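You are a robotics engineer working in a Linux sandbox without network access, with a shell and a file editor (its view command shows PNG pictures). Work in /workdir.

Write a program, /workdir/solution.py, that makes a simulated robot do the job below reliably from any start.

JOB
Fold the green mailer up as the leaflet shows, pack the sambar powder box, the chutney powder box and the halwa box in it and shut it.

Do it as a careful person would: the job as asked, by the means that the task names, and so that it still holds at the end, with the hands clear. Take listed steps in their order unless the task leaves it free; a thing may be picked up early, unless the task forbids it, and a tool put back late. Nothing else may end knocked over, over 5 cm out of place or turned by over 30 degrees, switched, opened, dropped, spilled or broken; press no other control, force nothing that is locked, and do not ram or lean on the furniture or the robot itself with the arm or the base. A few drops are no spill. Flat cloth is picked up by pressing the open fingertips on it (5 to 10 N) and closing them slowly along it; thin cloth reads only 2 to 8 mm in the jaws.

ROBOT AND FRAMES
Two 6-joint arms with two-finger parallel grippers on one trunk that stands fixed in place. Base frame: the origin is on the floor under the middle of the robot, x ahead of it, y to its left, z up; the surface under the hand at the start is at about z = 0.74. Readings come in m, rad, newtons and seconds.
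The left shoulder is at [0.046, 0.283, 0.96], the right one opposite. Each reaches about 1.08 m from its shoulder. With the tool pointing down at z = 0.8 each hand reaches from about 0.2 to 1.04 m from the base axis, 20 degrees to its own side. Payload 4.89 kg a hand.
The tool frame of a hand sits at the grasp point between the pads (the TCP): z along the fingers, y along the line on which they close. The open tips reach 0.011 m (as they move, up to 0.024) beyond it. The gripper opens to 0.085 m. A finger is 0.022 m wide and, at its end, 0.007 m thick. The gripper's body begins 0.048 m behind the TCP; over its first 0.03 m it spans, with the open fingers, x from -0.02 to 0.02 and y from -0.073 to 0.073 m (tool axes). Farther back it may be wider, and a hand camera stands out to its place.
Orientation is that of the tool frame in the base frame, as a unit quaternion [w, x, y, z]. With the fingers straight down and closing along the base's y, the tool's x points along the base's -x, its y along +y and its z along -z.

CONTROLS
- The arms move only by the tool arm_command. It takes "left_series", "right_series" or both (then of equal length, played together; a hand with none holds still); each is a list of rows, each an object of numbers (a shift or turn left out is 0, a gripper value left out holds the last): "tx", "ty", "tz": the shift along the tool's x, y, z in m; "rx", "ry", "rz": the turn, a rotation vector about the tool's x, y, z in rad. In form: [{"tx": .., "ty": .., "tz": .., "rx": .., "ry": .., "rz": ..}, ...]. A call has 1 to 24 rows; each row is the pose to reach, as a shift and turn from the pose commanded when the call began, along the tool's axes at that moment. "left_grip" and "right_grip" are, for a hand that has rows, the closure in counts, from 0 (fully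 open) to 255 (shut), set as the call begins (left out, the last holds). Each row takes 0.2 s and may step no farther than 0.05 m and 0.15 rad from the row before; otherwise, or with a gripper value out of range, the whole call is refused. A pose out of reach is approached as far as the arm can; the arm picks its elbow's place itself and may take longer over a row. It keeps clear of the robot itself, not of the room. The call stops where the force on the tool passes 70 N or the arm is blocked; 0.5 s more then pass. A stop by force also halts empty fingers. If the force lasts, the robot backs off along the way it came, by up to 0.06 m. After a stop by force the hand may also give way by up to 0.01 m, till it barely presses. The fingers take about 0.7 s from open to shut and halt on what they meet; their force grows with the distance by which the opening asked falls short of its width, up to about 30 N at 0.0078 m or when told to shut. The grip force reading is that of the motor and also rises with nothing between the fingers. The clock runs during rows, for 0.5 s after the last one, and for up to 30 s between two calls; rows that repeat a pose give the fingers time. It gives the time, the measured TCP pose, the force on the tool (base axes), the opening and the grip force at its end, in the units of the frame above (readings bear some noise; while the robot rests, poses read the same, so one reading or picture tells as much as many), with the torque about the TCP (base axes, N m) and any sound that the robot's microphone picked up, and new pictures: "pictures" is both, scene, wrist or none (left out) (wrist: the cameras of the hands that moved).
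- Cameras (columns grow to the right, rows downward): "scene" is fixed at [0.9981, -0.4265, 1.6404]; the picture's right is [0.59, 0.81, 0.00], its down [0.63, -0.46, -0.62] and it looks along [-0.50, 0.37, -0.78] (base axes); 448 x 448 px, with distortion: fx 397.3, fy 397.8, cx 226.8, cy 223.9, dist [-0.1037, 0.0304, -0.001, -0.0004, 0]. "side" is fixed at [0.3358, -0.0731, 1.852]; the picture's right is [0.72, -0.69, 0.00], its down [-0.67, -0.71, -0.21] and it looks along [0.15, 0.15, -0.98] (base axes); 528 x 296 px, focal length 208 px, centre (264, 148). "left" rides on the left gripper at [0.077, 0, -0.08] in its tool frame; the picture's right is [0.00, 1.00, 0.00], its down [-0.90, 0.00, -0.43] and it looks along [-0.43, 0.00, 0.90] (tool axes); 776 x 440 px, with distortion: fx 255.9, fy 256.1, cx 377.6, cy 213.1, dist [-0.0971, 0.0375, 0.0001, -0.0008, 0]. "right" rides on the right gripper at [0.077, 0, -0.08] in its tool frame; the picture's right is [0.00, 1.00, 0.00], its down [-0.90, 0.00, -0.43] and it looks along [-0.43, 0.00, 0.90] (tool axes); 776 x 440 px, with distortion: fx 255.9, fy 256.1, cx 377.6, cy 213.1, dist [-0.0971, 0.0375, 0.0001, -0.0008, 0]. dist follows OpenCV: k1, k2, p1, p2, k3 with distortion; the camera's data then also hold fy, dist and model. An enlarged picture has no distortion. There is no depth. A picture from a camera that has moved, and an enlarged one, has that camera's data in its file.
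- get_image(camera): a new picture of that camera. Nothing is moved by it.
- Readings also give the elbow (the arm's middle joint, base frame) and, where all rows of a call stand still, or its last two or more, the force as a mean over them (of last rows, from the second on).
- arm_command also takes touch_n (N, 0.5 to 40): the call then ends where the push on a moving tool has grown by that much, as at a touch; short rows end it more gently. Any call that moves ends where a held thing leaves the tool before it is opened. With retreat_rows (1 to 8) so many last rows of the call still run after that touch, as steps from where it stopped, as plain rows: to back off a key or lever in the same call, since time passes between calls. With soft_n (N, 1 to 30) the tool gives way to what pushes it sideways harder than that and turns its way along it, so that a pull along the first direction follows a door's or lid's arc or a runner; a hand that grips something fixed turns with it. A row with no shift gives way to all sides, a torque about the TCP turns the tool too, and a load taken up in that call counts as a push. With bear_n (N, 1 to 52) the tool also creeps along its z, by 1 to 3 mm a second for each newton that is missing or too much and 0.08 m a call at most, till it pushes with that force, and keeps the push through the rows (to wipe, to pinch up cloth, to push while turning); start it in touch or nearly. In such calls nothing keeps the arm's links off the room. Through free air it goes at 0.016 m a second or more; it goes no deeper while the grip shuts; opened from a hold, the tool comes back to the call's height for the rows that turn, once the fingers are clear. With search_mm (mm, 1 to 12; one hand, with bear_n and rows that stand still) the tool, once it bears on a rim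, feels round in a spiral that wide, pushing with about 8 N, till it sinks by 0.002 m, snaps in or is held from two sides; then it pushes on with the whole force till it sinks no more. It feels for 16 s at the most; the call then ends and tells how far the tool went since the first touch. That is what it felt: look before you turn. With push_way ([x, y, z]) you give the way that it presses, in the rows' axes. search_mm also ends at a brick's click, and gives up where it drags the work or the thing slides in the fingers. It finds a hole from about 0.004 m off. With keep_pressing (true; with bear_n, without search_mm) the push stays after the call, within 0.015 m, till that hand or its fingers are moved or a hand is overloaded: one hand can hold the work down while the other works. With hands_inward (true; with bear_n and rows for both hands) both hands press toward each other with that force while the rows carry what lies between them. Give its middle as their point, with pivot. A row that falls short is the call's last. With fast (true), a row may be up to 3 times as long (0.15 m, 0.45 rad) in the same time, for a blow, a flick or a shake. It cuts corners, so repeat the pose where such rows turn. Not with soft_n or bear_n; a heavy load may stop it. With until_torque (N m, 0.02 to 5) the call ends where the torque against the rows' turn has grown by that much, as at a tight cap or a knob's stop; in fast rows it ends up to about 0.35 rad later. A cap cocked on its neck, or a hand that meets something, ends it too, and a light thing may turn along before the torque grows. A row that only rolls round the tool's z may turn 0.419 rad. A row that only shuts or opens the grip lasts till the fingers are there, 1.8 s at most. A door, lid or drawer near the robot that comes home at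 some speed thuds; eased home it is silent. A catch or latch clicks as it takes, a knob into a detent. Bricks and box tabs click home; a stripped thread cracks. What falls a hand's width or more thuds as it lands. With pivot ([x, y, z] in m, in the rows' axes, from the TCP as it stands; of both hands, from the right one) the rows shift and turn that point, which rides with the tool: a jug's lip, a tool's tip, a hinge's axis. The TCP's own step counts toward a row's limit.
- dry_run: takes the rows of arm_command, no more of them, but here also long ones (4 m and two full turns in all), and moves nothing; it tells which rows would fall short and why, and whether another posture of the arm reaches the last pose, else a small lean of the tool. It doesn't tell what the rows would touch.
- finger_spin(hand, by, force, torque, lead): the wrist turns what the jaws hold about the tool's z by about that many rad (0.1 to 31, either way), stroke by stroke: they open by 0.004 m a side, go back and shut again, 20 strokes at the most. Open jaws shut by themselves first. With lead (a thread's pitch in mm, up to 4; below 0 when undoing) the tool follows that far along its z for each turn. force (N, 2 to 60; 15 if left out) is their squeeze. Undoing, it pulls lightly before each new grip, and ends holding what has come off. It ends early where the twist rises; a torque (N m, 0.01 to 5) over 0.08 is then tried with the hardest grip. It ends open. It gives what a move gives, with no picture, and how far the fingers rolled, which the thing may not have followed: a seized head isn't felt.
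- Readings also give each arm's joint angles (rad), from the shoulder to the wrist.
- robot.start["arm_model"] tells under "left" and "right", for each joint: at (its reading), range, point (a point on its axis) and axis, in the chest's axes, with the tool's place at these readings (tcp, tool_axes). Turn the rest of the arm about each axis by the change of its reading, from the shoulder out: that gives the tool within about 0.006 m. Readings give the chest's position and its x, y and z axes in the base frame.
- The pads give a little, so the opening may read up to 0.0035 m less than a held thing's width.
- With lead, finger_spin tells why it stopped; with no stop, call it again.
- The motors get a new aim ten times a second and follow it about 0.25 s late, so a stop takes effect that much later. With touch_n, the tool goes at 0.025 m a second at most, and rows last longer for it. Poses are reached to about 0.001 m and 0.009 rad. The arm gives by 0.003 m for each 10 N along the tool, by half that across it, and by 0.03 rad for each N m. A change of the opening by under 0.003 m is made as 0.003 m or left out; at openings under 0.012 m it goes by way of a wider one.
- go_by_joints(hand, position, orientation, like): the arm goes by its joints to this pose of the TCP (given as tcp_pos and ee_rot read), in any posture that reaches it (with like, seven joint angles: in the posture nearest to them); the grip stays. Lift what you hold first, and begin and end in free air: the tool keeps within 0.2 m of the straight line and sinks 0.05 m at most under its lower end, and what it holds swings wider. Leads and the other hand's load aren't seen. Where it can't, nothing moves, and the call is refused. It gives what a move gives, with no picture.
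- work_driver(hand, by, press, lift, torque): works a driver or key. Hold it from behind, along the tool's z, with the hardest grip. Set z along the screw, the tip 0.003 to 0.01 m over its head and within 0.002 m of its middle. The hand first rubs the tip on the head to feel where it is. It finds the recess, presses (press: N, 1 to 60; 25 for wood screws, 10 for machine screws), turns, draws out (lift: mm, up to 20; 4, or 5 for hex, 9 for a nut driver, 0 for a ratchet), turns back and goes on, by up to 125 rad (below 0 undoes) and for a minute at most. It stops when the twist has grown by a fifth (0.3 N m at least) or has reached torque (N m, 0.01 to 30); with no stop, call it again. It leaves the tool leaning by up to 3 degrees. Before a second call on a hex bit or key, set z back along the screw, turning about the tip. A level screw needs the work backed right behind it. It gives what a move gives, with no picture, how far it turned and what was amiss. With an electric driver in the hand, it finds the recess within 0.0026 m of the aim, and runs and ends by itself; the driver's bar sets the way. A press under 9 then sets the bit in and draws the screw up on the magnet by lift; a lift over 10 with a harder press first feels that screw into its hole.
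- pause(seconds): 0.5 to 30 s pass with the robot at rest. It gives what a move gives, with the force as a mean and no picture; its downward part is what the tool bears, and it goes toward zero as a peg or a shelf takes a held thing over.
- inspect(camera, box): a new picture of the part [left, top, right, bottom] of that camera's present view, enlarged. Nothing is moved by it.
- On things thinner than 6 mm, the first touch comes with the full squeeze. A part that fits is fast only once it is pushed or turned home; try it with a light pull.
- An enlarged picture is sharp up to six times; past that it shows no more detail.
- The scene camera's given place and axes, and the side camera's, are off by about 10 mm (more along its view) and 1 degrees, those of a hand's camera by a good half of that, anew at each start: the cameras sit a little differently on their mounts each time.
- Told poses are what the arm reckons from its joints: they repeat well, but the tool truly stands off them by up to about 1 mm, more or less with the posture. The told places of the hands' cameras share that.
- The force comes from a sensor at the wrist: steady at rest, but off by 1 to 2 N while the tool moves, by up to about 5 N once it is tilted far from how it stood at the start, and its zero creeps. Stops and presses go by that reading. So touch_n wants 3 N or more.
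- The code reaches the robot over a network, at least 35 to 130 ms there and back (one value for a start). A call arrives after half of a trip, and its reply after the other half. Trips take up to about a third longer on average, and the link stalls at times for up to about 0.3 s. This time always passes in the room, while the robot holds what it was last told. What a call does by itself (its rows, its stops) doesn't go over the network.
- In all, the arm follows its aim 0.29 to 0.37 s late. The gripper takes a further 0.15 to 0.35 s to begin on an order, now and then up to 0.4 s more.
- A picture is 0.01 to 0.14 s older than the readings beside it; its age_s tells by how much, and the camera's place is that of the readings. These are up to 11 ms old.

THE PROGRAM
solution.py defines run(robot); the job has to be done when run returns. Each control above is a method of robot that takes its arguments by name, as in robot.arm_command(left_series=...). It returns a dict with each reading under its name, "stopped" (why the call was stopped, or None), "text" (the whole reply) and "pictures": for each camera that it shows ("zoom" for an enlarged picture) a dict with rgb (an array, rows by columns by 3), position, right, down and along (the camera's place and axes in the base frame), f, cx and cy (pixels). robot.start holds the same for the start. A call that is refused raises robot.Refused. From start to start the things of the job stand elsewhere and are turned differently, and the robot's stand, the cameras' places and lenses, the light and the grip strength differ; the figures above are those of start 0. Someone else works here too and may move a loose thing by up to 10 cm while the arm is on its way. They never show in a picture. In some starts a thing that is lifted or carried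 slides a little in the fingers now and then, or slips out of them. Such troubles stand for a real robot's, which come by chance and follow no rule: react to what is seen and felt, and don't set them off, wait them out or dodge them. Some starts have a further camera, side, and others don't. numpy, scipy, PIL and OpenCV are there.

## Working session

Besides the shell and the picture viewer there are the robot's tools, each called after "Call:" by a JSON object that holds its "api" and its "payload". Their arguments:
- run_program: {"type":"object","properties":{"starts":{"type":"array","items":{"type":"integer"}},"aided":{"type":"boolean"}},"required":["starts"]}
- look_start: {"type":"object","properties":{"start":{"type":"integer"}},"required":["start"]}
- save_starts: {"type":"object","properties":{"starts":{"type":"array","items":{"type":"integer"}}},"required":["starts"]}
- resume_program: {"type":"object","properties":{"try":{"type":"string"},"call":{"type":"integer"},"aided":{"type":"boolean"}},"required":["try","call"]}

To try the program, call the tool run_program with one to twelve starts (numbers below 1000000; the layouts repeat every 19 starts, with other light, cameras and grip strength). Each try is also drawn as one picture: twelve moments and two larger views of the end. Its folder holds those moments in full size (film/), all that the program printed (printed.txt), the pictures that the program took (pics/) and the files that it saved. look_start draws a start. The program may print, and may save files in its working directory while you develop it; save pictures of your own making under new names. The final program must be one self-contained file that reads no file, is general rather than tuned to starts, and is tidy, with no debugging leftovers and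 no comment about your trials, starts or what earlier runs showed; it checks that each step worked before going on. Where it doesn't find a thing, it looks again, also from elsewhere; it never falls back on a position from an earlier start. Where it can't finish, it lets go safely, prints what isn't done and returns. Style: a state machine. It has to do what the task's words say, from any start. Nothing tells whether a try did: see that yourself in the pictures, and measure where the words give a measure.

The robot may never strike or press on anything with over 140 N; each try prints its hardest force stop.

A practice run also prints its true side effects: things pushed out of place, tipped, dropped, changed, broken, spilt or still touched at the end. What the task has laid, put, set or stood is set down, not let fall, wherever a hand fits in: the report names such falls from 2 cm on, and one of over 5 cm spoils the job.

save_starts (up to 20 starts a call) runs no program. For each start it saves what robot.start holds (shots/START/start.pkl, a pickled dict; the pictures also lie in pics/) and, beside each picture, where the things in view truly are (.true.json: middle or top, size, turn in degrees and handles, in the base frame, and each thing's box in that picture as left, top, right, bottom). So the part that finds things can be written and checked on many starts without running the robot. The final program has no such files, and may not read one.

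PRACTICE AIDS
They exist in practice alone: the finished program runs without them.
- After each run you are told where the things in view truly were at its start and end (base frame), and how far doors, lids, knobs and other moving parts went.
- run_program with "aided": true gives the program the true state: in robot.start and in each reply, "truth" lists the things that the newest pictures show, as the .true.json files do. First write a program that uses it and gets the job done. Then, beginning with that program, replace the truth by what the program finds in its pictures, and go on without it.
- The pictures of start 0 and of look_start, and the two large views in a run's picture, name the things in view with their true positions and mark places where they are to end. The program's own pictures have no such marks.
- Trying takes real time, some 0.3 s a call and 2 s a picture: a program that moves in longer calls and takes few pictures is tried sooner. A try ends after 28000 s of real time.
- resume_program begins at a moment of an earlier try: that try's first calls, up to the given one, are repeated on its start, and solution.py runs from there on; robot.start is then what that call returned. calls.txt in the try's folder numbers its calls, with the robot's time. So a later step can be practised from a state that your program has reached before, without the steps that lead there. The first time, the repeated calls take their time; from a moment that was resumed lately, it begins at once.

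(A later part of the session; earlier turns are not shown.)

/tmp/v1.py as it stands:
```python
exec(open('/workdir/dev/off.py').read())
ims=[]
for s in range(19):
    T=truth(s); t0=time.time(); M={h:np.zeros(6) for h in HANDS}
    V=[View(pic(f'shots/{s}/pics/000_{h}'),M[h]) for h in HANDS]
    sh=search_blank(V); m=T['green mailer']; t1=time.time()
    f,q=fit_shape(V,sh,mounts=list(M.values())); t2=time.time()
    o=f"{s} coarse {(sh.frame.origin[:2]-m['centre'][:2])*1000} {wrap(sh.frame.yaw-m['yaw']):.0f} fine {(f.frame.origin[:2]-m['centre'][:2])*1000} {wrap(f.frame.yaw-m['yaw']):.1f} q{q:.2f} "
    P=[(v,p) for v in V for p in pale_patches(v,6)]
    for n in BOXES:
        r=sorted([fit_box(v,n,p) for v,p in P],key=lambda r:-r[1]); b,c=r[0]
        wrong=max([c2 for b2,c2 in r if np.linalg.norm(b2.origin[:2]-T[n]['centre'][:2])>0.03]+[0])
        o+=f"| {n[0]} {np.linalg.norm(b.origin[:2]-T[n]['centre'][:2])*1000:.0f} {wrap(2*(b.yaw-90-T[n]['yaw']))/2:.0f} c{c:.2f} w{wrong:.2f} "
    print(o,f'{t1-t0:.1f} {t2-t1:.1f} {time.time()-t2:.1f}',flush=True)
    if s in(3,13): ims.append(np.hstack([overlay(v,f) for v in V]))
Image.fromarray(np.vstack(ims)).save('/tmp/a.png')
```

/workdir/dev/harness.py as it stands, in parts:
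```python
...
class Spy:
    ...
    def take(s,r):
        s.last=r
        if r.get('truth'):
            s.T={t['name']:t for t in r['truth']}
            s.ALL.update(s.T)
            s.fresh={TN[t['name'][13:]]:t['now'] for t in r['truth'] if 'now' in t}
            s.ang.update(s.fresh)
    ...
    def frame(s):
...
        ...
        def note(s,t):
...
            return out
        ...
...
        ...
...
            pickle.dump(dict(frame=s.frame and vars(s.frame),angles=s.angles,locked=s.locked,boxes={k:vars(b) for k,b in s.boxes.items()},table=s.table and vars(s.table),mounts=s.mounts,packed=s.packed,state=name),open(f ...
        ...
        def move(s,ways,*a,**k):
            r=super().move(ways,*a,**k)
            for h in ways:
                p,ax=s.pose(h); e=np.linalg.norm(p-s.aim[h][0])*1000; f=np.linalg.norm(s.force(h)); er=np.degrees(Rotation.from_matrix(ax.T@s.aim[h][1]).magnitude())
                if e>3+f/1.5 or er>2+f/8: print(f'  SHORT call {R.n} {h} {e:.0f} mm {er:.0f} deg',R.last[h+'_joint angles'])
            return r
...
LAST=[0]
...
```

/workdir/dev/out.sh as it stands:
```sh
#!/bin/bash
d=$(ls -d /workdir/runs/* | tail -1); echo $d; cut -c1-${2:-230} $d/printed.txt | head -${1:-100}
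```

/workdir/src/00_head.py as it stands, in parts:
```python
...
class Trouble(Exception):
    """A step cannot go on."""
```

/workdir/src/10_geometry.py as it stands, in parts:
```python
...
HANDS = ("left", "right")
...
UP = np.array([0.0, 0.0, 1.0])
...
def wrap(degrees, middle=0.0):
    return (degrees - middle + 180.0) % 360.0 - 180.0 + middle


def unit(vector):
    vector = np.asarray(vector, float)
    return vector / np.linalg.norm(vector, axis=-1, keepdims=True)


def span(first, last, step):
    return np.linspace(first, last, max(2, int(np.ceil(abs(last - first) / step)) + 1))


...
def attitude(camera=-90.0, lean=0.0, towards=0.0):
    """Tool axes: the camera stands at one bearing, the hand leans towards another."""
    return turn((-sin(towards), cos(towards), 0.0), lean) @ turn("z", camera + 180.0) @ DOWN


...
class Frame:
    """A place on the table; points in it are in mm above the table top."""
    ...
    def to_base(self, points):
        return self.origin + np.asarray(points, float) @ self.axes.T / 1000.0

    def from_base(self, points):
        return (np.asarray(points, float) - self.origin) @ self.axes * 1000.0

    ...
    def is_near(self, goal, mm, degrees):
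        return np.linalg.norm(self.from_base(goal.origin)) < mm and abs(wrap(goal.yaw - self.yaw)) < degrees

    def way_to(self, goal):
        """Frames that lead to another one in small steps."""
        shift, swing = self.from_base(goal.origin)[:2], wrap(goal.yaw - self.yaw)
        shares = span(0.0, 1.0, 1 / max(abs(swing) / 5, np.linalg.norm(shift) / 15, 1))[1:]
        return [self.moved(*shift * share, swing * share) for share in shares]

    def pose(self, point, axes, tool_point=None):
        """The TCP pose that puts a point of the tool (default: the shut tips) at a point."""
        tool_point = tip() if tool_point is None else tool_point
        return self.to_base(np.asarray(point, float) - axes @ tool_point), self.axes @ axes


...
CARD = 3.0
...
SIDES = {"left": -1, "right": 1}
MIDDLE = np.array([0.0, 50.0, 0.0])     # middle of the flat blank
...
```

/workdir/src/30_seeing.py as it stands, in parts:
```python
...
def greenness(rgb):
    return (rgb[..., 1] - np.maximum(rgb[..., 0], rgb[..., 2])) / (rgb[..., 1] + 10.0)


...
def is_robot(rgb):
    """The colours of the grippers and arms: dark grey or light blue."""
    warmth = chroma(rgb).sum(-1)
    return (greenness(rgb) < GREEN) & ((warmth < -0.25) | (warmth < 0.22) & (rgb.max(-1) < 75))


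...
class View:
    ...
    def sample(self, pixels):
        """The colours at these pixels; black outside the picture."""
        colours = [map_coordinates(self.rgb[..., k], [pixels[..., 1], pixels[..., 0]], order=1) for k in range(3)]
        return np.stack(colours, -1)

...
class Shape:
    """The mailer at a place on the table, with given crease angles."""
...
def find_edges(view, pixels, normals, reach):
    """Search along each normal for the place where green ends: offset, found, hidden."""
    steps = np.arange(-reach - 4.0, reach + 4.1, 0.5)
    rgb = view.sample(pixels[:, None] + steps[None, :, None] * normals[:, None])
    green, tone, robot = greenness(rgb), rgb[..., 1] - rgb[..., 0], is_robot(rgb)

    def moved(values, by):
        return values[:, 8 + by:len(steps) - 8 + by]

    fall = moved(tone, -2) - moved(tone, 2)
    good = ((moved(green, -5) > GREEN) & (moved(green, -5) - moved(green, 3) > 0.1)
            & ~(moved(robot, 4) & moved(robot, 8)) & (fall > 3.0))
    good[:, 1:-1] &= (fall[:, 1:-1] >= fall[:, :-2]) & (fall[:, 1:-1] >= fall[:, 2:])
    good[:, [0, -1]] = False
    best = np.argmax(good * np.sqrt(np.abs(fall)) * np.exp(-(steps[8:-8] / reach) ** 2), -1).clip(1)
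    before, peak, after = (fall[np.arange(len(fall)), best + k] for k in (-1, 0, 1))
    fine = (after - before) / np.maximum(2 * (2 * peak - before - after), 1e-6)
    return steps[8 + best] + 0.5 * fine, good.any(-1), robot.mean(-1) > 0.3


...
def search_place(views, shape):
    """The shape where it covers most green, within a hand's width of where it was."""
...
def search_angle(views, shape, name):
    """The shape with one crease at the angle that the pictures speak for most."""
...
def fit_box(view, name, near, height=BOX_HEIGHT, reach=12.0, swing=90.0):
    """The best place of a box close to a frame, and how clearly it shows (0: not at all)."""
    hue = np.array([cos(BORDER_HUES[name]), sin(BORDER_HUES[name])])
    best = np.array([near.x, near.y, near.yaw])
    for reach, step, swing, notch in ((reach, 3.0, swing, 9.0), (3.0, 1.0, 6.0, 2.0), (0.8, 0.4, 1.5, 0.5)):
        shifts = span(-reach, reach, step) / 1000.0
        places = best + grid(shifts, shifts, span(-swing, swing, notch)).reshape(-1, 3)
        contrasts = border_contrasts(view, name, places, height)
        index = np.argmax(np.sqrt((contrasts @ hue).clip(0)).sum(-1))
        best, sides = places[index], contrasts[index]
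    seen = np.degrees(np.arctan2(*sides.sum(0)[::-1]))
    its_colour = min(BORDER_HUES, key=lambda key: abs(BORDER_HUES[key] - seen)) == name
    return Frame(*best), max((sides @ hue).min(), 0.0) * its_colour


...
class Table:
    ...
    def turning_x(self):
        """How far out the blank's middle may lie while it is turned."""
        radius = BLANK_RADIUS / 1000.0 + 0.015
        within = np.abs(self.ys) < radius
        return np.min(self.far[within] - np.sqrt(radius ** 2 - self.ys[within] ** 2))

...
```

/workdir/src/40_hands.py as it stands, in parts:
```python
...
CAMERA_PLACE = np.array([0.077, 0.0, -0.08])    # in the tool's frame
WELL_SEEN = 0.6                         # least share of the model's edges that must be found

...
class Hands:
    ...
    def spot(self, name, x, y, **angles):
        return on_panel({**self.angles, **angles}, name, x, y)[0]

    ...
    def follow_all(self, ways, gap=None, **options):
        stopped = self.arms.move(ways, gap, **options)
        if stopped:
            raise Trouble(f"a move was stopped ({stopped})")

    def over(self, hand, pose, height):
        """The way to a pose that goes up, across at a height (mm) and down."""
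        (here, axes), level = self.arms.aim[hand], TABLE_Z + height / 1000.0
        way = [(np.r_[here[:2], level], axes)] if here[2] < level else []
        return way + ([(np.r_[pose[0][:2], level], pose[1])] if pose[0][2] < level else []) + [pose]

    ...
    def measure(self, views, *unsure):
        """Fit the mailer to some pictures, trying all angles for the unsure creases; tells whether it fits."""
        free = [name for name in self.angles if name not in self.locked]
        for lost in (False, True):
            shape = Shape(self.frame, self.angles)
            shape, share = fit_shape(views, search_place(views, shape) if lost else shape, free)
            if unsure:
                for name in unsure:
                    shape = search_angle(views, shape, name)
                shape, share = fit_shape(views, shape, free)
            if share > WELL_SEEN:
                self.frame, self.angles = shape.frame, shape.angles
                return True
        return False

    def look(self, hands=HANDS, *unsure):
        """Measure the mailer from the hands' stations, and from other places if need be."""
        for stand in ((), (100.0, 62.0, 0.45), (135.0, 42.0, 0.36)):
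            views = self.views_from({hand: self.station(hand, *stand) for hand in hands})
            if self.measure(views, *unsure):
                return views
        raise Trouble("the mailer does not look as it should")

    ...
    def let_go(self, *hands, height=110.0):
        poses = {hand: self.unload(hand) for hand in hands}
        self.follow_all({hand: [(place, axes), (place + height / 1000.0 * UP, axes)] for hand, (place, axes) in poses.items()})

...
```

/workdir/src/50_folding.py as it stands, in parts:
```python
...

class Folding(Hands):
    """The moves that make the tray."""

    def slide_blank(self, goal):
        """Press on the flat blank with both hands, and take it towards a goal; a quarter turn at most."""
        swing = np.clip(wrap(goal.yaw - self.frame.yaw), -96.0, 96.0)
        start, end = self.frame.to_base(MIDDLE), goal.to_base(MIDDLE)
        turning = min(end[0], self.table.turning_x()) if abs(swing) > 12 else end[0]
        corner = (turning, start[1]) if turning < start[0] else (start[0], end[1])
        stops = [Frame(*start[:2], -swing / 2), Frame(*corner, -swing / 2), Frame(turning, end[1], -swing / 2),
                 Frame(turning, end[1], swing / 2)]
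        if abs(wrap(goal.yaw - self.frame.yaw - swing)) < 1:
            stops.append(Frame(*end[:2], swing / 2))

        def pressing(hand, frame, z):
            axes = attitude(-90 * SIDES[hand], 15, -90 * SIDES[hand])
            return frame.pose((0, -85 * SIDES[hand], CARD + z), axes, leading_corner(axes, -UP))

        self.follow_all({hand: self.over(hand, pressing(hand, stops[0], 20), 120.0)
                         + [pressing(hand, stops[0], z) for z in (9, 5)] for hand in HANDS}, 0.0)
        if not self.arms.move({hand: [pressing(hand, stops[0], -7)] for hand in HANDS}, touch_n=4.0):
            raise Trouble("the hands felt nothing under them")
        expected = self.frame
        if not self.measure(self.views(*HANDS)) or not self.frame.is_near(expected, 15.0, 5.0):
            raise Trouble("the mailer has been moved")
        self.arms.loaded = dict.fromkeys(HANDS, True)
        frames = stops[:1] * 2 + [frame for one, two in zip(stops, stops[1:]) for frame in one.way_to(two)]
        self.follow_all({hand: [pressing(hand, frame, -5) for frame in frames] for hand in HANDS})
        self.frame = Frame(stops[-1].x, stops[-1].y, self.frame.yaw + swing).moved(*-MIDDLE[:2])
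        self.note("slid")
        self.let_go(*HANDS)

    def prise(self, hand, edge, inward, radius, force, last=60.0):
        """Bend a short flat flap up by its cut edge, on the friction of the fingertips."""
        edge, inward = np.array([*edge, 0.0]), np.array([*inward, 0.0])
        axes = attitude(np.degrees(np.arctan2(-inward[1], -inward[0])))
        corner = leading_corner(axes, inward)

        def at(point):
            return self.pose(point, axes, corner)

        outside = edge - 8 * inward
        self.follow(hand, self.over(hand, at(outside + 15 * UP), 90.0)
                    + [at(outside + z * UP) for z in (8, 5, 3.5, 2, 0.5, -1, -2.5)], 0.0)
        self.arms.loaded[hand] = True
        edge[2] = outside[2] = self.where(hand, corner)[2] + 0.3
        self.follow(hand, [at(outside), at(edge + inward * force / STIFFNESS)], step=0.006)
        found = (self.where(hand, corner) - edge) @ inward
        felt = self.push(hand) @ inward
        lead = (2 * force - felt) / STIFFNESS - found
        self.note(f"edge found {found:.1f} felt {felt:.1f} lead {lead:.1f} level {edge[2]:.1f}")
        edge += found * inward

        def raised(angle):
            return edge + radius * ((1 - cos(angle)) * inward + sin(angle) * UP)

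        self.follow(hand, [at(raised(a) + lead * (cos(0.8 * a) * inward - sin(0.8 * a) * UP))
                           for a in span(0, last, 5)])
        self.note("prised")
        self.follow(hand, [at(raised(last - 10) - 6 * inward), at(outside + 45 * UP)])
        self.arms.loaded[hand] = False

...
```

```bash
s=open('/workdir/dev/harness.py').read()
a=s.index('def dev(robot')
s=s[:a]+'''def dev(robot,n0=0,state=None,cheat=False):
    R=Spy(robot,n0); R.terse=False
    class Dev(Job):
        def note(s,t):
            R.terse=len(s.locked)>=10
            if s.frame is None: print(t)
            else: R.log(t,s.frame)
        def views(s,*hands):
            s.arms.rest(); out=[]; fresh={}; T={}
            for h in hands:
                p=s.arms.picture(h); v=View(p,s.mounts[h]); v.hand=h; v.n=R.n; v.pic=p; out.append(v)
                fresh.update(getattr(R,'fresh',{})); T.update(R.T)
            R.fresh=fresh; R.T=T
            return out
        def dump(s,views,**k):
            pickle.dump(dict(pics=[(v.hand,v.pic) for v in views],mounts=s.mounts,T=R.T,ang=dict(R.ang),**k),open(f'look{R.n:03d}.pkl','wb'))
        def measure(s,views,*unsure):
            before=(vars(s.frame),dict(s.angles),set(s.locked)); ok=super().measure(views,*unsure)
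            tf=R.frame() if 'green mailer' in R.T else None
            s.dump(views,before=before,unsure=unsure,tf=tf and vars(tf))
            o=' '.join(f"{short(k)}={v:.0f}"+(f"({R.fresh[k]:.0f})" if k in getattr(R,'fresh',{}) and abs(v-R.fresh[k])>1.5 else '' if k in getattr(R,'fresh',{}) else '?') for k,v in s.angles.items() if k not in s.locked)
            e=f'err{s.frame.from_base(tf.origin)[:2]} {wrap(tf.yaw-s.frame.yaw):.1f}' if tf else ''
            print(f"[{R.n}] look{len(views)} {'' if ok else 'FAILED'} q{LAST[0]:.2f} {s.frame.x:.3f} {s.frame.y:.3f} {s.frame.yaw:.0f} {e} {o}")
            if cheat and tf: s.frame=tf; s.angles.update({k:v for k,v in R.fresh.items() if k in s.angles}); ok=True
            return ok
        def save(s,name):
            pickle.dump(dict(frame=s.frame and vars(s.frame),angles=s.angles,locked=s.locked,boxes={k:vars(b) for k,b in s.boxes.items()},table=s.table and vars(s.table),mounts=s.mounts,packed=s.packed,state=name),open(f'state{R.n:03d}.pkl','wb'))
        def load(s,path):
            d=pickle.load(open(path,'rb')); F=lambda v:Frame(v['x'],v['y'],v['yaw'])
            s.frame=F(d['frame']); s.angles=d['angles']; s.locked=d['locked']; s.boxes={k:F(b) for k,b in d['boxes'].items()}; s.mounts=d['mounts']; s.packed=d['packed']
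            s.table=Table.__new__(Table); vars(s.table).update(d['table']); return d['state']
        def truth_boxes(s):
            print('   ',*[f"{n} {s.frame.from_base(t['centre'])} {wrap(2*(t['yaw']+90-s.frame.yaw))/2:.0f} t{t.get('tilt')}" for n in BOXES for k,t in R.ALL.items() if k.startswith(n)])
        def pic(s,box=(100,120,370,390),cam='scene'): R.inspect(camera=cam,box=list(box))
    def wrapstate(name):
        def f(s):
            print(f'== {name} at call {R.n}, {R.last.get("time",0):.0f} s'); s.save(name)
            if name in getattr(s,'stop',()): raise SystemExit
            return getattr(Job,name)(s)
        setattr(Dev,name,f)
    for n in STATES: wrapstate(n)
    class DevArms(Arms):
        def move(s,ways,*a,**k):
            r=super().move(ways,*a,**k)
            for h in ways:
                p,ax=s.pose(h); e=np.linalg.norm(p-s.aim[h][0])*1000; f=np.linalg.norm(s.force(h)); er=np.degrees(Rotation.from_matrix(ax.T@s.aim[h][1]).magnitude())
                if e>3+f/1.5 or er>2+f/8: print(f'  SHORT call {R.n} {h} {e:.0f} mm {er:.0f} deg',R.last[h+'_joint angles'])
            return r
    j=Dev(DevArms(R))
    if state: j.first=j.load(glob.glob(f'/workdir/runs/{state}_*/**/state{n0:03d}.pkl',recursive=True)[0])
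    return R,j
LAST=[0]
_fit=fit_shape
def fit_shape(*a,**k):
    r=_fit(*a,**k); LAST[0]=r[1]; return r
def guarded(f):
    def run(robot):
        try: f(robot)
        except SystemExit: print('EXIT')
        except Trouble as e:
            import traceback; print('TROUBLE',e,[f'{x.name}:{x.lineno}' for x in traceback.extract_tb(e.__traceback__)][2:])
    return run
'''
open('/workdir/dev/harness.py','w').write(s)
s=open('/workdir/src/80_job.py').read()
s=s.replace('''    def run(self):
        state = "survey"
''','''    def run(self, state="survey"):
''')
open('/workdir/src/80_job.py','w').write(s)
E
cat > dev/t4.py <<'E'
@guarded
def run(robot):
    R,j=dev(robot,cheat=True); j.run()
E
dev/mk.sh t4; python -c "exec(open('/workdir/solution.py').read())"; python -m pyflakes --version 2>/dev/null; cat src/*.py > /tmp/all.py; python -m pyflakes /tmp/all.py 2>&1 | head
```

```text
python3.13: No module named pyflakes
```

Call:
{"api": "run_program", "payload": {"starts": [18], "aided": true}}

```text
start 18: the program ran to its end; ended at 146 s after 82 calls; force stops 1, the hardest at 70 N; side effects: parcel is still touched; parcel back is still touched; picture: runs/038_start18/film.png
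truly, at the start (base frame, m): green mailer middle [0.619, -0.131, 0.741], turned 87.0 degrees; sambar powder box middle [0.484, 0.258, 0.75], turned -33.0 degrees; green mailer inside top [0.615, -0.13, 0.743], turned 87.0 degrees; chutney powder box middle [0.691, 0.187, 0.75], turned -113.0 degrees; halwa box middle [0.441, -0.497, 0.75], turned 173.0 degrees; green mailer left wall top middle [0.61, -0.305, 0.741], turned to 0.0 degrees (shut 90.0, open 0.0); green mailer left inner wall middle [0.608, -0.339, 0.741], turned to 0.0 degrees (shut 90.0, open 0.0); green mailer left back ear middle [0.521, -0.257, 0.741], turned to 0.0 degrees (shut 90.0, open 0.0); green mailer left outer wall middle [0.612, -0.27, 0.741], turned to -0.0 degrees (shut 90.0, open 0.0); green mailer left lid wing middle [0.43, -0.24, 0.741], turned to 0.0 degrees (shut 90.0, open 0.0); green mailer left front ear middle [0.703, -0.267, 0.741], turned to -0.0 degrees (shut 90.0, open 0.0); green mailer right inner wall middle [0.631, 0.078, 0.741], turned to 0.0 degrees (shut 90.0, open 0.0); green mailer back wall middle [0.527, -0.125, 0.741], turned to -0.0 degrees (shut 90.0, open 0.0); green mailer right wall top middle [0.629, 0.044, 0.741], turned to 0.0 degrees (shut 90.0, open 0.0); green mailer lid middle [0.437, -0.12, 0.741], turned to -0.0 degrees (shut 90.0, open 0.0); green mailer right back ear middle [0.536, 0.006, 0.741], turned to 0.0 degrees (shut 90.0, open 0.0)
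truly, at the end (base frame, m): green mailer middle [0.566, -0.038, 0.741], turned 36.0 degrees; sambar powder box middle [0.533, 0.405, 0.75], turned 0.0 degrees; green mailer inside top [0.564, -0.035, 0.743], turned 36.0 degrees; chutney powder box middle [0.689, 0.405, 0.75], turned 0.0 degrees; halwa box middle [0.441, -0.497, 0.75], turned 173.0 degrees; green mailer right back ear middle [0.621, 0.112, 0.742], turned to 1.0 degrees (shut 90.0, open 0.0); green mailer left outer wall middle [0.452, -0.12, 0.742], turned to 0.0 degrees (shut 90.0, open 0.0); green mailer right outer wall middle [0.68, 0.043, 0.742], turned to 0.2 degrees (shut 90.0, open 0.0); green mailer left back ear middle [0.406, -0.041, 0.742], turned to 0.6 degrees (shut 90.0, open 0.0); green mailer back wall middle [0.513, 0.037, 0.741], turned to 0.0 degrees (shut 90.0, open 0.0); green mailer left wall top middle [0.424, -0.14, 0.742], turned to -0.0 degrees (shut 90.0, open 0.0); green mailer right wall top middle [0.708, 0.064, 0.742], turned to 0.1 degrees (shut 90.0, open 0.0); green mailer right lid wing middle [0.557, 0.181, 0.742], turned to 0.5 degrees (shut 90.0, open 0.0); green mailer left front ear middle [0.512, -0.189, 0.742], turned to 0.0 degrees (shut 90.0, open 0.0); green mailer left inner wall middle [0.396, -0.16, 0.742], turned to -0.0 degrees (shut 90.0, open 0.0); green mailer right inner wall middle [0.736, 0.084, 0.742], turned to 0.0 degrees (shut 90.0, open 0.0)
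truly, parts that move: green mailer left wall top turns from 90 (shut) to 0 (open) degrees: 0 at the start, 0 to 0 on the way, -0 at the end; green mailer left inner wall turns from 90 (shut) to 0 (open) degrees: 0 at the start, 0 to 0 on the way, -0 at the end; green mailer left back ear turns from 90 (shut) to 0 (open) degrees: 0 at the start, 0 to 0.6 on the way, 0.6 at the end; green mailer left outer wall turns from 90 (shut) to 0 (open) degrees: -0 at the start, -0 to 0.1 on the way, 0 at the end; green mailer left lid wing turns from 90 (shut) to 0 (open) degrees: 0 at the start, 0 to 0.6 on the way, 0.6 at the end; green mailer left front ear turns from 90 (shut) to 0 (open) degrees: -0 at the start, -0 to -0 on the way, 0 at the end; green mailer right inner wall turns from 90 (shut) to 0 (open) degrees: 0 at the start, 0 to 0.1 on the way, 0 at the end; green mailer back wall turns from 90 (shut) to 0 (open) degrees: -0 at the start, -0 to -0 on the way, 0 at the end
== survey at call 0, 0 s
[12] surveyed 0.95 near 0.340 far 0.810 turning 0.559 {'left': array([ 8.5, -1.4,  4.9, -0.1,  0. ,  0.5]), 'right': array([ 6.4, -4.8,  0.3,  0.1, -0.2,  0.3])} |  | d[ 1.5 -0.7] 0.0 t0 | 
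== clear at call 12, 0 s
[15] sambar seen [-0.5 -3.9] -5.5 contrast 0.00 |  | d[ 1.3 -0.6] 0.0 t0 | 
== clear at call 20, 28 s
[23] sambar seen [1.  0.3] -0.5 contrast 0.50 |  | d[ 1.3 -0.5] -0.0 t0 | 
[27] sambar seen [-0.1  0.7] 0.5 contrast 0.33 |  | d[ 1.3 -0.5] -0.0 t0 | 
[28] gripped 52.1 | L[-0.   0.7  0.5] R[ 0.7 -0.1  0.5] | d[ 1.3 -0.5] -0.0 t0 | 
[31] down [531.3 113.    8.7] | L[-0.5 -0.3  1.1] R[ 0.8 -0.2  0.9] | d[ 1.6 -0.7] 0.0 t0 | 
== clear at call 33, 46 s
[37] chutney seen [ 1.2 -0.2] -0.5 contrast 0.11 |  | d[ 1.1 -0.3] -0.1 t0 | 
[41] chutney seen [0.8 0.8] 0.0 contrast 0.20 |  | d[ 1.1 -0.3] -0.1 t0 | 
[42] gripped 49.9 | L[-0.3 -0.1 -0.2] R[0.3 0.1 0.8] | d[ 1.1 -0.3] -0.1 t0 | 
[45] down [539.7 -41.5   8.1] | L[-0.2 -0.2  0.4] R[ 0.7 -0.1  1. ] | d[ 1.6 -0.7] 0.0 t0 | 
== clear at call 47, 70 s
[51] look2  q0.92 0.618 -0.133 87 err[ 2.2 -0.8] 0.1 
== align at call 51, 0 s
[56] look2  q0.64 0.620 -0.134 87 err[3.9 0.1] 0.2 
[58] slid | L[-5.8  4.4 13.3] R[ 4.1 -5.4 14.7] | d[19.4 -5.9] 63.8 t0 | 
[63] look2 FAILED q0.10 0.537 -0.049 -9 err[19.5 -5.9] 63.8 
== align at call 63, 0 s
[68] look2 FAILED q0.52 0.555 -0.058 55 err[0.  0.1] 0.0 
[70] slid | L[-7.  -0.5 11.8] R[ 6.5 -0.9 13.4] | d[36.7 33. ] 83.5 t0 | 
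[75] look2 FAILED q0.08 0.512 -0.037 -41 err[36.7 33. ] 83.5 
== align at call 75, 0 s
[80] look2 FAILED q0.57 0.561 -0.037 42 err[0.1 0.1] 0.0 
  !! call 82 stopped in row 1 (left hand): the force on the tool passed its limit at 70 N (the readings are from after the stop); the commanded pose is now the measured one
While turning the blank to face the robot: a move was stopped (stopped in row 1 (left hand): the force on the tool passed its limit at 70 N (the readings are from after the stop); the commanded pose is now the measured one)
[82] recover | L[-0.5 -0.6  1.2] R[0.1 0.1 0. ] | d[ 2.6 -4.3] -6.5 t0 | 
EXIT
```

```bash
cd /workdir; dev/out.sh 60 200
```

```text
/workdir/runs/038_start18
== survey at call 0, 0 s
[12] surveyed 0.95 near 0.340 far 0.810 turning 0.559 {'left': array([ 8.5, -1.4,  4.9, -0.1,  0. ,  0.5]), 'right': array([ 6.4, -4.8,  0.3,  0.1, -0.2,  0.3])} |  | d[ 1.5 -0.7] 0.0 t0 | 
== clear at call 12, 0 s
[15] sambar seen [-0.5 -3.9] -5.5 contrast 0.00 |  | d[ 1.3 -0.6] 0.0 t0 | 
== clear at call 20, 28 s
[23] sambar seen [1.  0.3] -0.5 contrast 0.50 |  | d[ 1.3 -0.5] -0.0 t0 | 
[27] sambar seen [-0.1  0.7] 0.5 contrast 0.33 |  | d[ 1.3 -0.5] -0.0 t0 | 
[28] gripped 52.1 | L[-0.   0.7  0.5] R[ 0.7 -0.1  0.5] | d[ 1.3 -0.5] -0.0 t0 | 
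[31] down [531.3 113.    8.7] | L[-0.5 -0.3  1.1] R[ 0.8 -0.2  0.9] | d[ 1.6 -0.7] 0.0 t0 | 
== clear at call 33, 46 s
[37] chutney seen [ 1.2 -0.2] -0.5 contrast 0.11 |  | d[ 1.1 -0.3] -0.1 t0 | 
[41] chutney seen [0.8 0.8] 0.0 contrast 0.20 |  | d[ 1.1 -0.3] -0.1 t0 | 
[42] gripped 49.9 | L[-0.3 -0.1 -0.2] R[0.3 0.1 0.8] | d[ 1.1 -0.3] -0.1 t0 | 
[45] down [539.7 -41.5   8.1] | L[-0.2 -0.2  0.4] R[ 0.7 -0.1  1. ] | d[ 1.6 -0.7] 0.0 t0 | 
== clear at call 47, 70 s
[51] look2  q0.92 0.618 -0.133 87 err[ 2.2 -0.8] 0.1 
== align at call 51, 0 s
[56] look2  q0.64 0.620 -0.134 87 err[3.9 0.1] 0.2 
[58] slid | L[-5.8  4.4 13.3] R[ 4.1 -5.4 14.7] | d[19.4 -5.9] 63.8 t0 | 
[63] look2 FAILED q0.10 0.537 -0.049 -9 err[19.5 -5.9] 63.8 
== align at call 63, 0 s
[68] look2 FAILED q0.52 0.555 -0.058 55 err[0.  0.1] 0.0 
[70] slid | L[-7.  -0.5 11.8] R[ 6.5 -0.9 13.4] | d[36.7 33. ] 83.5 t0 | 
[75] look2 FAILED q0.08 0.512 -0.037 -41 err[36.7 33. ] 83.5 
== align at call 75, 0 s
[80] look2 FAILED q0.57 0.561 -0.037 42 err[0.1 0.1] 0.0 
  !! call 82 stopped in row 1 (left hand): the force on the tool passed its limit at 70 N (the readings are from after the stop); the commanded pose is now the measured one
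While turning the blank to face the robot: a move was stopped (stopped in row 1 (left hand): the force on the tool passed its limit at 70 N (the readings are from after the stop); the commanded pose i
[82] recover | L[-0.5 -0.6  1.2] R[0.1 0.1 0. ] | d[ 2.6 -4.3] -6.5 t0 | 
EXIT
```

```bash
cd /workdir && ls runs/038_start18 runs/038_start18/pics | grep -v json | tr '\n' ' '; tail -8 runs/038_start18/calls.txt; python - <<'E'
from PIL import Image
import glob
fs=sorted(glob.glob('runs/038_start18/pics/*.png'))
fs=[f for f in fs if not f.split('/')[-1].startswith('000')]
sel=[fs[6],fs[10],fs[11],fs[-2],fs[-1]]
ims=[Image.open(f) for f in sel]+[Image.open(sorted(glob.glob('runs/038_start18/film/*.png'))[-1]).resize((440,440))]
m=Image.new('RGB',(1552,1320))
for k,i in enumerate(ims): m.paste(i,(776*(k%2),440*(k//2)))
m.save('/tmp/a.png'); print(sel)
E
```

```text
runs/038_start18: calls.txt film film.png look051.pkl look056.pkl look063.pkl look068.pkl look075.pkl look080.pkl pics printed.txt solution.py state000.pkl state012.pkl state020.pkl state033.pkl state047.pkl state051.pkl state063.pkl state075.pkl  runs/038_start18/pics: 000_left.png 000_right.png 000_scene.png 000_side.png 003_left.png 004_right.png 008_left.png 009_right.png 013_left.png 014_right.png 018_left.png 023_left.png 028_left.png 032_left.png 045_left.png 050_left.png 061_left.png 062_right.png 067_left.png 068_right.png 076_left.png 077_right.png 082_left.png 083_right.png 091_left.png 092_right.png 097_left.png 098_right.png 75 126.0 s get_image
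76 133.5 s arm_command
77 134.7 s arm_command
78 135.8 s pause
79 135.9 s get_image
80 136.0 s get_image
81 145.4 s arm_command
82 146.3 s arm_command
['runs/038_start18/pics/018_left.png', 'runs/038_start18/pics/045_left.png', 'runs/038_start18/pics/050_left.png', 'runs/038_start18/pics/097_left.png', 'runs/038_start18/pics/098_right.png']
```

View /tmp/a.png

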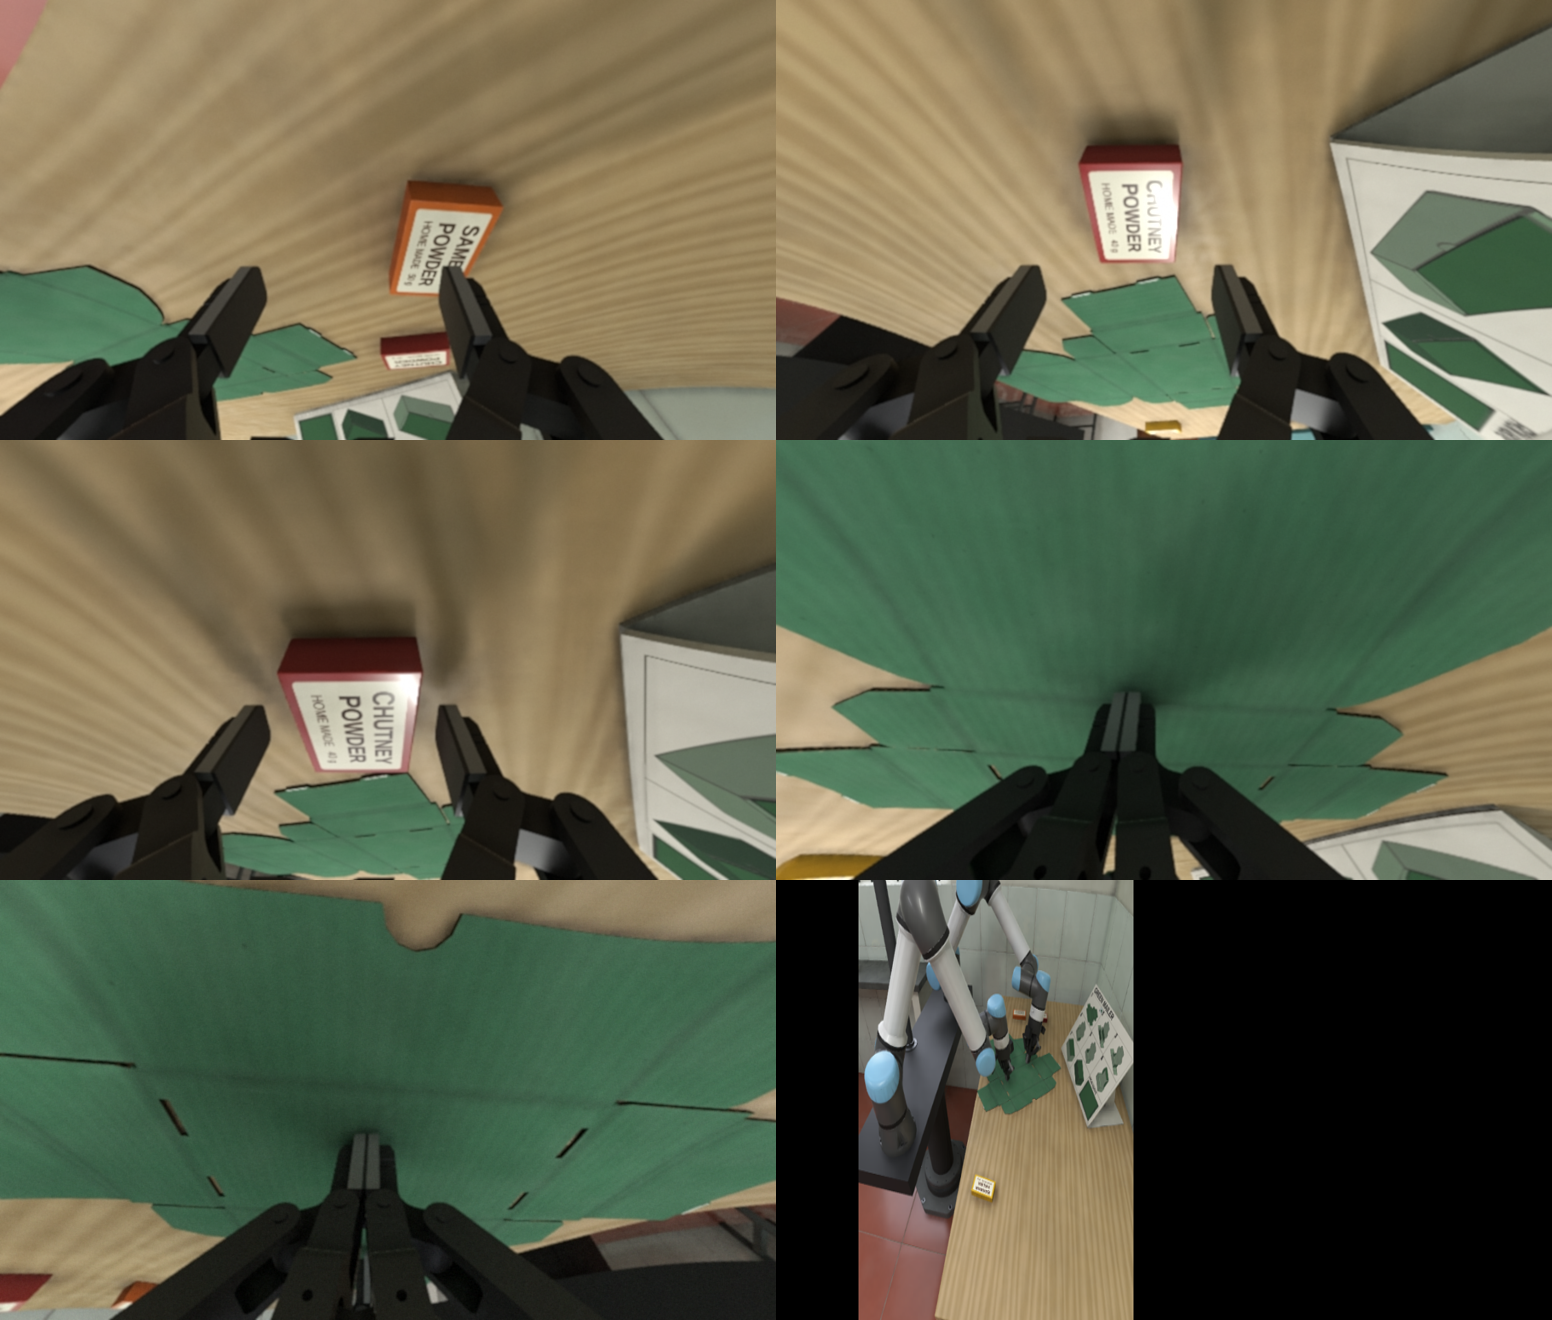

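```bash
cd /workdir && rm -f solution.py && python - <<'E'
def sub(path,old,new):
    s=open(path).read(); assert old in s,(path,old); open(path,'w').write(s.replace(old,new))
def between(path,a,b,new):
    s=open(path).read(); i=s.index(a); k=s.index(b,i) if b else len(s); open(path,'w').write(s[:i]+new+s[k:])
open('dev/ed.py','w').write('''def sub(path,old,new):
    path='/workdir/'+path; s=open(path).read(); assert old in s,(path,old); open(path,'w').write(s.replace(old,new))
def between(path,a,b,new):
    path='/workdir/'+path; s=open(path).read(); i=s.index(a); k=s.index(b,i) if b else len(s); open(path,'w').write(s[:i]+new+s[k:])
''')
between('src/50_folding.py','    def slide_blank(','    def prise(','''    def slide_blank(self, goal):
        """Press on two far ends of the flat blank, and take it towards a goal; a sixth of a turn at most."""
        missing = wrap(goal.yaw - self.frame.yaw)
        swing = missing / max(1, np.ceil(abs(missing) / 64.0))
        start, end = self.frame.to_base(MIDDLE), goal.to_base(MIDDLE)
        turning = min(end[0], self.table.turning_x()) if abs(swing) > 12 else end[0]
        corner = (turning, start[1]) if turning < start[0] else (start[0], end[1])
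        stops = [Frame(*start[:2], -swing / 2), Frame(*corner, -swing / 2), Frame(turning, end[1], -swing / 2),
                 Frame(turning, end[1], swing / 2)] + [Frame(*end[:2], swing / 2)] * int(swing == missing)
        pairs = stops[0].from_base(self.frame.to_base(BLANK_ENDS))
        ends = max(pairs, key=lambda pair: abs(unit(pair[0] - pair[1])[1]))
        spots = dict(zip(HANDS, sorted(ends, key=lambda spot: -spot[1])))

        def pressing(hand, frame, z):
            return frame.pose(spots[hand] + z * UP, attitude(-150 * SIDES[hand]))

        self.follow_all({hand: self.over(hand, pressing(hand, stops[0], 20), 120.0)
                         + [pressing(hand, stops[0], z) for z in (9, 5)] for hand in HANDS}, 0.0)
        if not self.arms.move({hand: [pressing(hand, stops[0], -7)] for hand in HANDS}, touch_n=4.0):
            raise Trouble("the hands felt nothing under them")
        expected = self.frame
        if not self.measure(self.views(*HANDS)) or not self.frame.is_near(expected, 12.0, 5.0):
            raise Trouble("the mailer has been moved")
        self.arms.loaded = dict.fromkeys(HANDS, True)
        frames = stops[:1] * 2 + [frame for one, two in zip(stops, stops[1:]) for frame in one.way_to(two)]
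        self.follow_all({hand: [pressing(hand, frame, -4) for frame in frames] for hand in HANDS})
        self.frame = Frame(stops[-1].x, stops[-1].y, self.frame.yaw + swing).moved(*-MIDDLE[:2])
        self.note("slid")
        self.let_go(*HANDS)

''')
sub('src/50_folding.py','''

class Folding(Hands):''','''BLANK_ENDS = np.array([[(205, 0, CARD), (-205, 0, CARD)], [(-30, 266, CARD), (30, -92, CARD)],
                       [(120, 190, CARD), (-130, -88, CARD)], [(-120, 190, CARD), (130, -88, CARD)]])


class Folding(Hands):''')
sub('src/50_folding.py','(-30, 266, CARD), (30, -92, CARD)','(0, 266, CARD), (0, -88, CARD)')
sub('src/10_geometry.py','shares = span(0.0, 1.0, 1 / max(abs(swing) / 5, np.linalg.norm(shift) / 15, 1))[1:]','shares = span(0.0, 1.0, 1 / max(abs(swing) / 4, np.linalg.norm(shift) / 15, 1))[1:]')
between('src/30_seeing.py','    steps = np.arange(-reach - 4.0','    fall = moved','''    steps = np.arange(-reach - 4.0, reach + 11.1, 0.5)
    rgb = view.sample(pixels[:, None] + steps[None, :, None] * normals[:, None])
    green, tone, robot = greenness(rgb), rgb[..., 1] - rgb[..., 0], is_robot(rgb)

    def moved(values, by):
        return values[..., 8 + by:len(steps) - 22 + by]

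''')
sub('src/30_seeing.py','~(moved(robot, 4) & moved(robot, 8))','~(moved(robot, 5) & moved(robot, 20))')
sub('src/30_seeing.py','steps[8:-8] / reach','moved(steps, 0) / reach')
sub('src/30_seeing.py','max((sides @ hue).min(), 0.0) * its_colour','np.sort(sides @ hue)[:2].clip(0).prod() ** 0.5 * its_colour')
sub('src/40_hands.py','WELL_SEEN = 0.6                         # least share of the model\'s edges that must be found','SURE, SEEN = 0.75, 0.45                 # shares of the model\'s edges that are found in the pictures')
between('src/40_hands.py','        for lost in (False, True):','    def look(','''        fits = []
        for lost in (False, True):
            shape = Shape(self.frame, self.angles)
            shape, share = fit_shape(views, search_place(views, shape) if lost else shape, free)
            for name in unsure:
                shape = search_angle(views, shape, name)
            fits.append(fit_shape(views, shape, free) if unsure else (shape, share))
            if fits[0][1] > SURE:
                break
        shape, share = max(fits, key=lambda fit: fit[1])
        if share > SEEN:
            self.frame, self.angles = shape.frame, shape.angles
        return share > SEEN

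''')
sub('dev/harness.py',"        s.last=r\n","        s.last={**getattr(s,'last',{}),**r}\n")
sub('dev/harness.py',"r=_fit(*a,**k); LAST[0]=r[1]; return r","r=_fit(*a,**k); LAST[0]=r[1]; return r")
E
cat > dev/t4.py <<'E'
@guarded
def run(robot):
    R,j=dev(robot,51,'038',cheat=True); j.run(j.first)
E
dev/mk.sh t4; python /tmp/v1.py | cut -d'q' -f2
```

```text
0.99 | s 733 18 c0.01 w0.01 | c 4 -0 c0.47 w0.00 | h 5 0 c0.40 w0.02  0.1 0.2 0.9
0.96 | s 1014 4 c0.00 w0.00 | c 2 0 c0.80 w0.00 | h 2 -0 c0.54 w0.03  0.1 0.1 0.8
0.99 | s 646 -90 c0.01 w0.01 | c 2 0 c0.48 w0.02 | h 414 -74 c0.03 w0.03  0.1 0.1 0.8
0.98 | s 3 0 c0.43 w0.01 | c 4 -0 c0.46 w0.00 | h 482 -30 c0.03 w0.03  0.1 0.1 0.8
0.99 | s 5 0 c0.32 w0.01 | c 5 0 c0.19 w0.02 | h 476 0 c0.02 w0.02  0.1 0.1 0.8
0.97 | s 7 0 c0.52 w0.01 | c 7 -0 c0.48 w0.00 | h 393 -58 c0.02 w0.02  0.1 0.1 0.9
0.99 | s 3 -2 c0.19 w0.00 | c 5 -0 c0.61 w0.00 | h 425 -65 c0.01 w0.01  0.1 0.1 0.8
0.96 | s 6 -1 c0.39 w0.01 | c 5 0 c0.52 w0.00 | h 431 -84 c0.02 w0.02  0.1 0.2 0.8
0.93 | s 2 -0 c0.42 w0.00 | c 3 -0 c0.47 w0.00 | h 3 0 c0.35 w0.01  0.1 0.1 0.8
0.97 | s 4 0 c0.47 w0.01 | c 249 46 c0.00 w0.00 | h 10 0 c0.25 w0.01  0.1 0.1 0.8
0.98 | s 10 8 c0.11 w0.01 | c 6 -0 c0.26 w0.01 | h 7 -0 c0.34 w0.02  0.1 0.1 0.8
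0.99 | s 8 8 c0.12 w0.00 | c 10 -1 c0.52 w0.01 | h 740 -46 c0.02 w0.02  0.1 0.1 0.8
0.97 | s 1 0 c0.53 w0.01 | c 1 0 c0.44 w0.00 | h 3 0 c0.40 w0.02  0.1 0.1 0.8
1.00 | s 3 -1 c0.61 w0.01 | c 5 -0 c0.59 w0.00 | h 6 -0 c0.33 w0.02  0.1 0.1 0.8
0.99 | s 588 62 c0.02 w0.02 | c 8 -0 c0.42 w0.00 | h 455 60 c0.04 w0.04  0.1 0.1 0.8
0.98 | s 5 0 c0.43 w0.01 | c 221 78 c0.00 w0.00 | h 3 0 c0.41 w0.00  0.1 0.1 0.8
0.97 | s 22 1 c0.03 w0.00 | c 3 0 c0.34 w0.01 | h 4 2 c0.07 w0.03  0.1 0.1 0.8
0.98 | s 1 0 c0.37 w0.00 | c 2 0 c0.47 w0.00 | h 477 -37 c0.03 w0.03  0.1 0.1 0.7
0.97 | s 11 0 c0.50 w0.00 | c 9 0 c0.27 w0.01 | h 7 1 c0.12 w0.02  0.1 0.1 0.8
```

Call:
{"api": "resume_program", "payload": {"try": "runs/038_start18", "call": 51, "aided": true}}

```text
start 18: the program crashed; ended at 75 s after 0 calls; force stops 0; side effects: none; picture: runs/039_start18/film.png
truly, at the start (base frame, m): green mailer middle [0.619, -0.131, 0.741], turned 87.0 degrees; sambar powder box middle [0.484, 0.258, 0.75], turned -33.0 degrees; green mailer inside top [0.615, -0.13, 0.743], turned 87.0 degrees; chutney powder box middle [0.691, 0.187, 0.75], turned -113.0 degrees; halwa box middle [0.441, -0.497, 0.75], turned 173.0 degrees; green mailer left wall top middle [0.61, -0.305, 0.741], turned to 0.0 degrees (shut 90.0, open 0.0); green mailer left inner wall middle [0.608, -0.339, 0.741], turned to 0.0 degrees (shut 90.0, open 0.0); green mailer left back ear middle [0.521, -0.257, 0.741], turned to 0.0 degrees (shut 90.0, open 0.0); green mailer left outer wall middle [0.612, -0.27, 0.741], turned to -0.0 degrees (shut 90.0, open 0.0); green mailer left lid wing middle [0.43, -0.24, 0.741], turned to 0.0 degrees (shut 90.0, open 0.0); green mailer left front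 ear middle [0.703, -0.267, 0.741], turned to -0.0 degrees (shut 90.0, open 0.0); green mailer right inner wall middle [0.631, 0.078, 0.741], turned to 0.0 degrees (shut 90.0, open 0.0); green mailer back wall middle [0.527, -0.125, 0.741], turned to -0.0 degrees (shut 90.0, open 0.0); green mailer right wall top middle [0.629, 0.044, 0.741], turned to 0.0 degrees (shut 90.0, open 0.0); green mailer lid middle [0.437, -0.12, 0.741], turned to -0.0 degrees (shut 90.0, open 0.0); green mailer right back ear middle [0.536, 0.006, 0.741], turned to 0.0 degrees (shut 90.0, open 0.0)
truly, at the end (base frame, m): green mailer middle [0.619, -0.131, 0.741], turned 87.0 degrees; sambar powder box middle [0.533, 0.405, 0.75], turned 0.0 degrees; green mailer inside top [0.615, -0.13, 0.743], turned 87.0 degrees; chutney powder box middle [0.689, 0.405, 0.75], turned 0.0 degrees; halwa box middle [0.441, -0.497, 0.75], turned 173.0 degrees; green mailer left back ear middle [0.521, -0.257, 0.741], turned to 0.0 degrees (shut 90.0, open 0.0); green mailer right back ear middle [0.536, 0.006, 0.741], turned to 0.0 degrees (shut 90.0, open 0.0); green mailer right lid wing middle [0.443, 0.0, 0.741], turned to 0.0 degrees (shut 90.0, open 0.0); green mailer left lid wing middle [0.43, -0.24, 0.741], turned to 0.0 degrees (shut 90.0, open 0.0); green mailer left outer wall middle [0.612, -0.27, 0.741], turned to -0.0 degrees (shut 90.0, open 0.0); green mailer left wall top middle [0.61, -0.305, 0.741], turned to 0.0 degrees (shut 90.0, open 0.0); green mailer left inner wall middle [0.608, -0.339, 0.741], turned to 0.0 degrees (shut 90.0, open 0.0); green mailer right outer wall middle [0.627, 0.009, 0.741], turned to -0.0 degrees (shut 90.0, open 0.0); green mailer right wall top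 middle [0.629, 0.044, 0.741], turned to 0.0 degrees (shut 90.0, open 0.0); green mailer back wall middle [0.527, -0.125, 0.741], turned to -0.0 degrees (shut 90.0, open 0.0); green mailer right inner wall middle [0.631, 0.078, 0.741], turned to 0.0 degrees (shut 90.0, open 0.0)
truly, parts that move: green mailer left wall top turns from 90 (shut) to 0 (open) degrees: 0 at the start, 0 to 0 on the way, 0 at the end; green mailer left inner wall turns from 90 (shut) to 0 (open) degrees: 0 at the start, 0 to 0 on the way, 0 at the end; green mailer left back ear turns from 90 (shut) to 0 (open) degrees: 0 at the start, 0 to 0 on the way, 0 at the end; green mailer left outer wall turns from 90 (shut) to 0 (open) degrees: -0 at the start, -0 to -0 on the way, -0 at the end; green mailer left lid wing turns from 90 (shut) to 0 (open) degrees: 0 at the start, 0 to 0 on the way, 0 at the end; green mailer left front ear turns from 90 (shut) to 0 (open) degrees: -0 at the start, -0 to -0 on the way, -0 at the end; green mailer right inner wall turns from 90 (shut) to 0 (open) degrees: 0 at the start, 0 to 0 on the way, 0 at the end; green mailer back wall turns from 90 (shut) to 0 (open) degrees: -0 at the start, -0 to -0 on the way, -0 at the end
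Traceback (most recent call last):
  File "<string>", line 110, in run
  File "solution.py", line 4, in run
    R,j=dev(robot,51,'038',cheat=True); j.run(j.first)
        ~~~^^^^^^^^^^^^^^^^^^^^^^^^^^^
  File "<string>", line 54, in dev
  File "<string>", line 13, in __init__
  File "<string>", line 15, in take
TypeError: 'function' object is not a mapping
```

```bash
cd /workdir; dev/out.sh 70 200
```

```text
/workdir/runs/039_start18
Traceback (most recent call last):
  File "<string>", line 110, in run
  File "solution.py", line 4, in run
    R,j=dev(robot,51,'038',cheat=True); j.run(j.first)
        ~~~^^^^^^^^^^^^^^^^^^^^^^^^^^^
  File "<string>", line 54, in dev
  File "<string>", line 13, in __init__
  File "<string>", line 15, in take
TypeError: 'function' object is not a mapping
```

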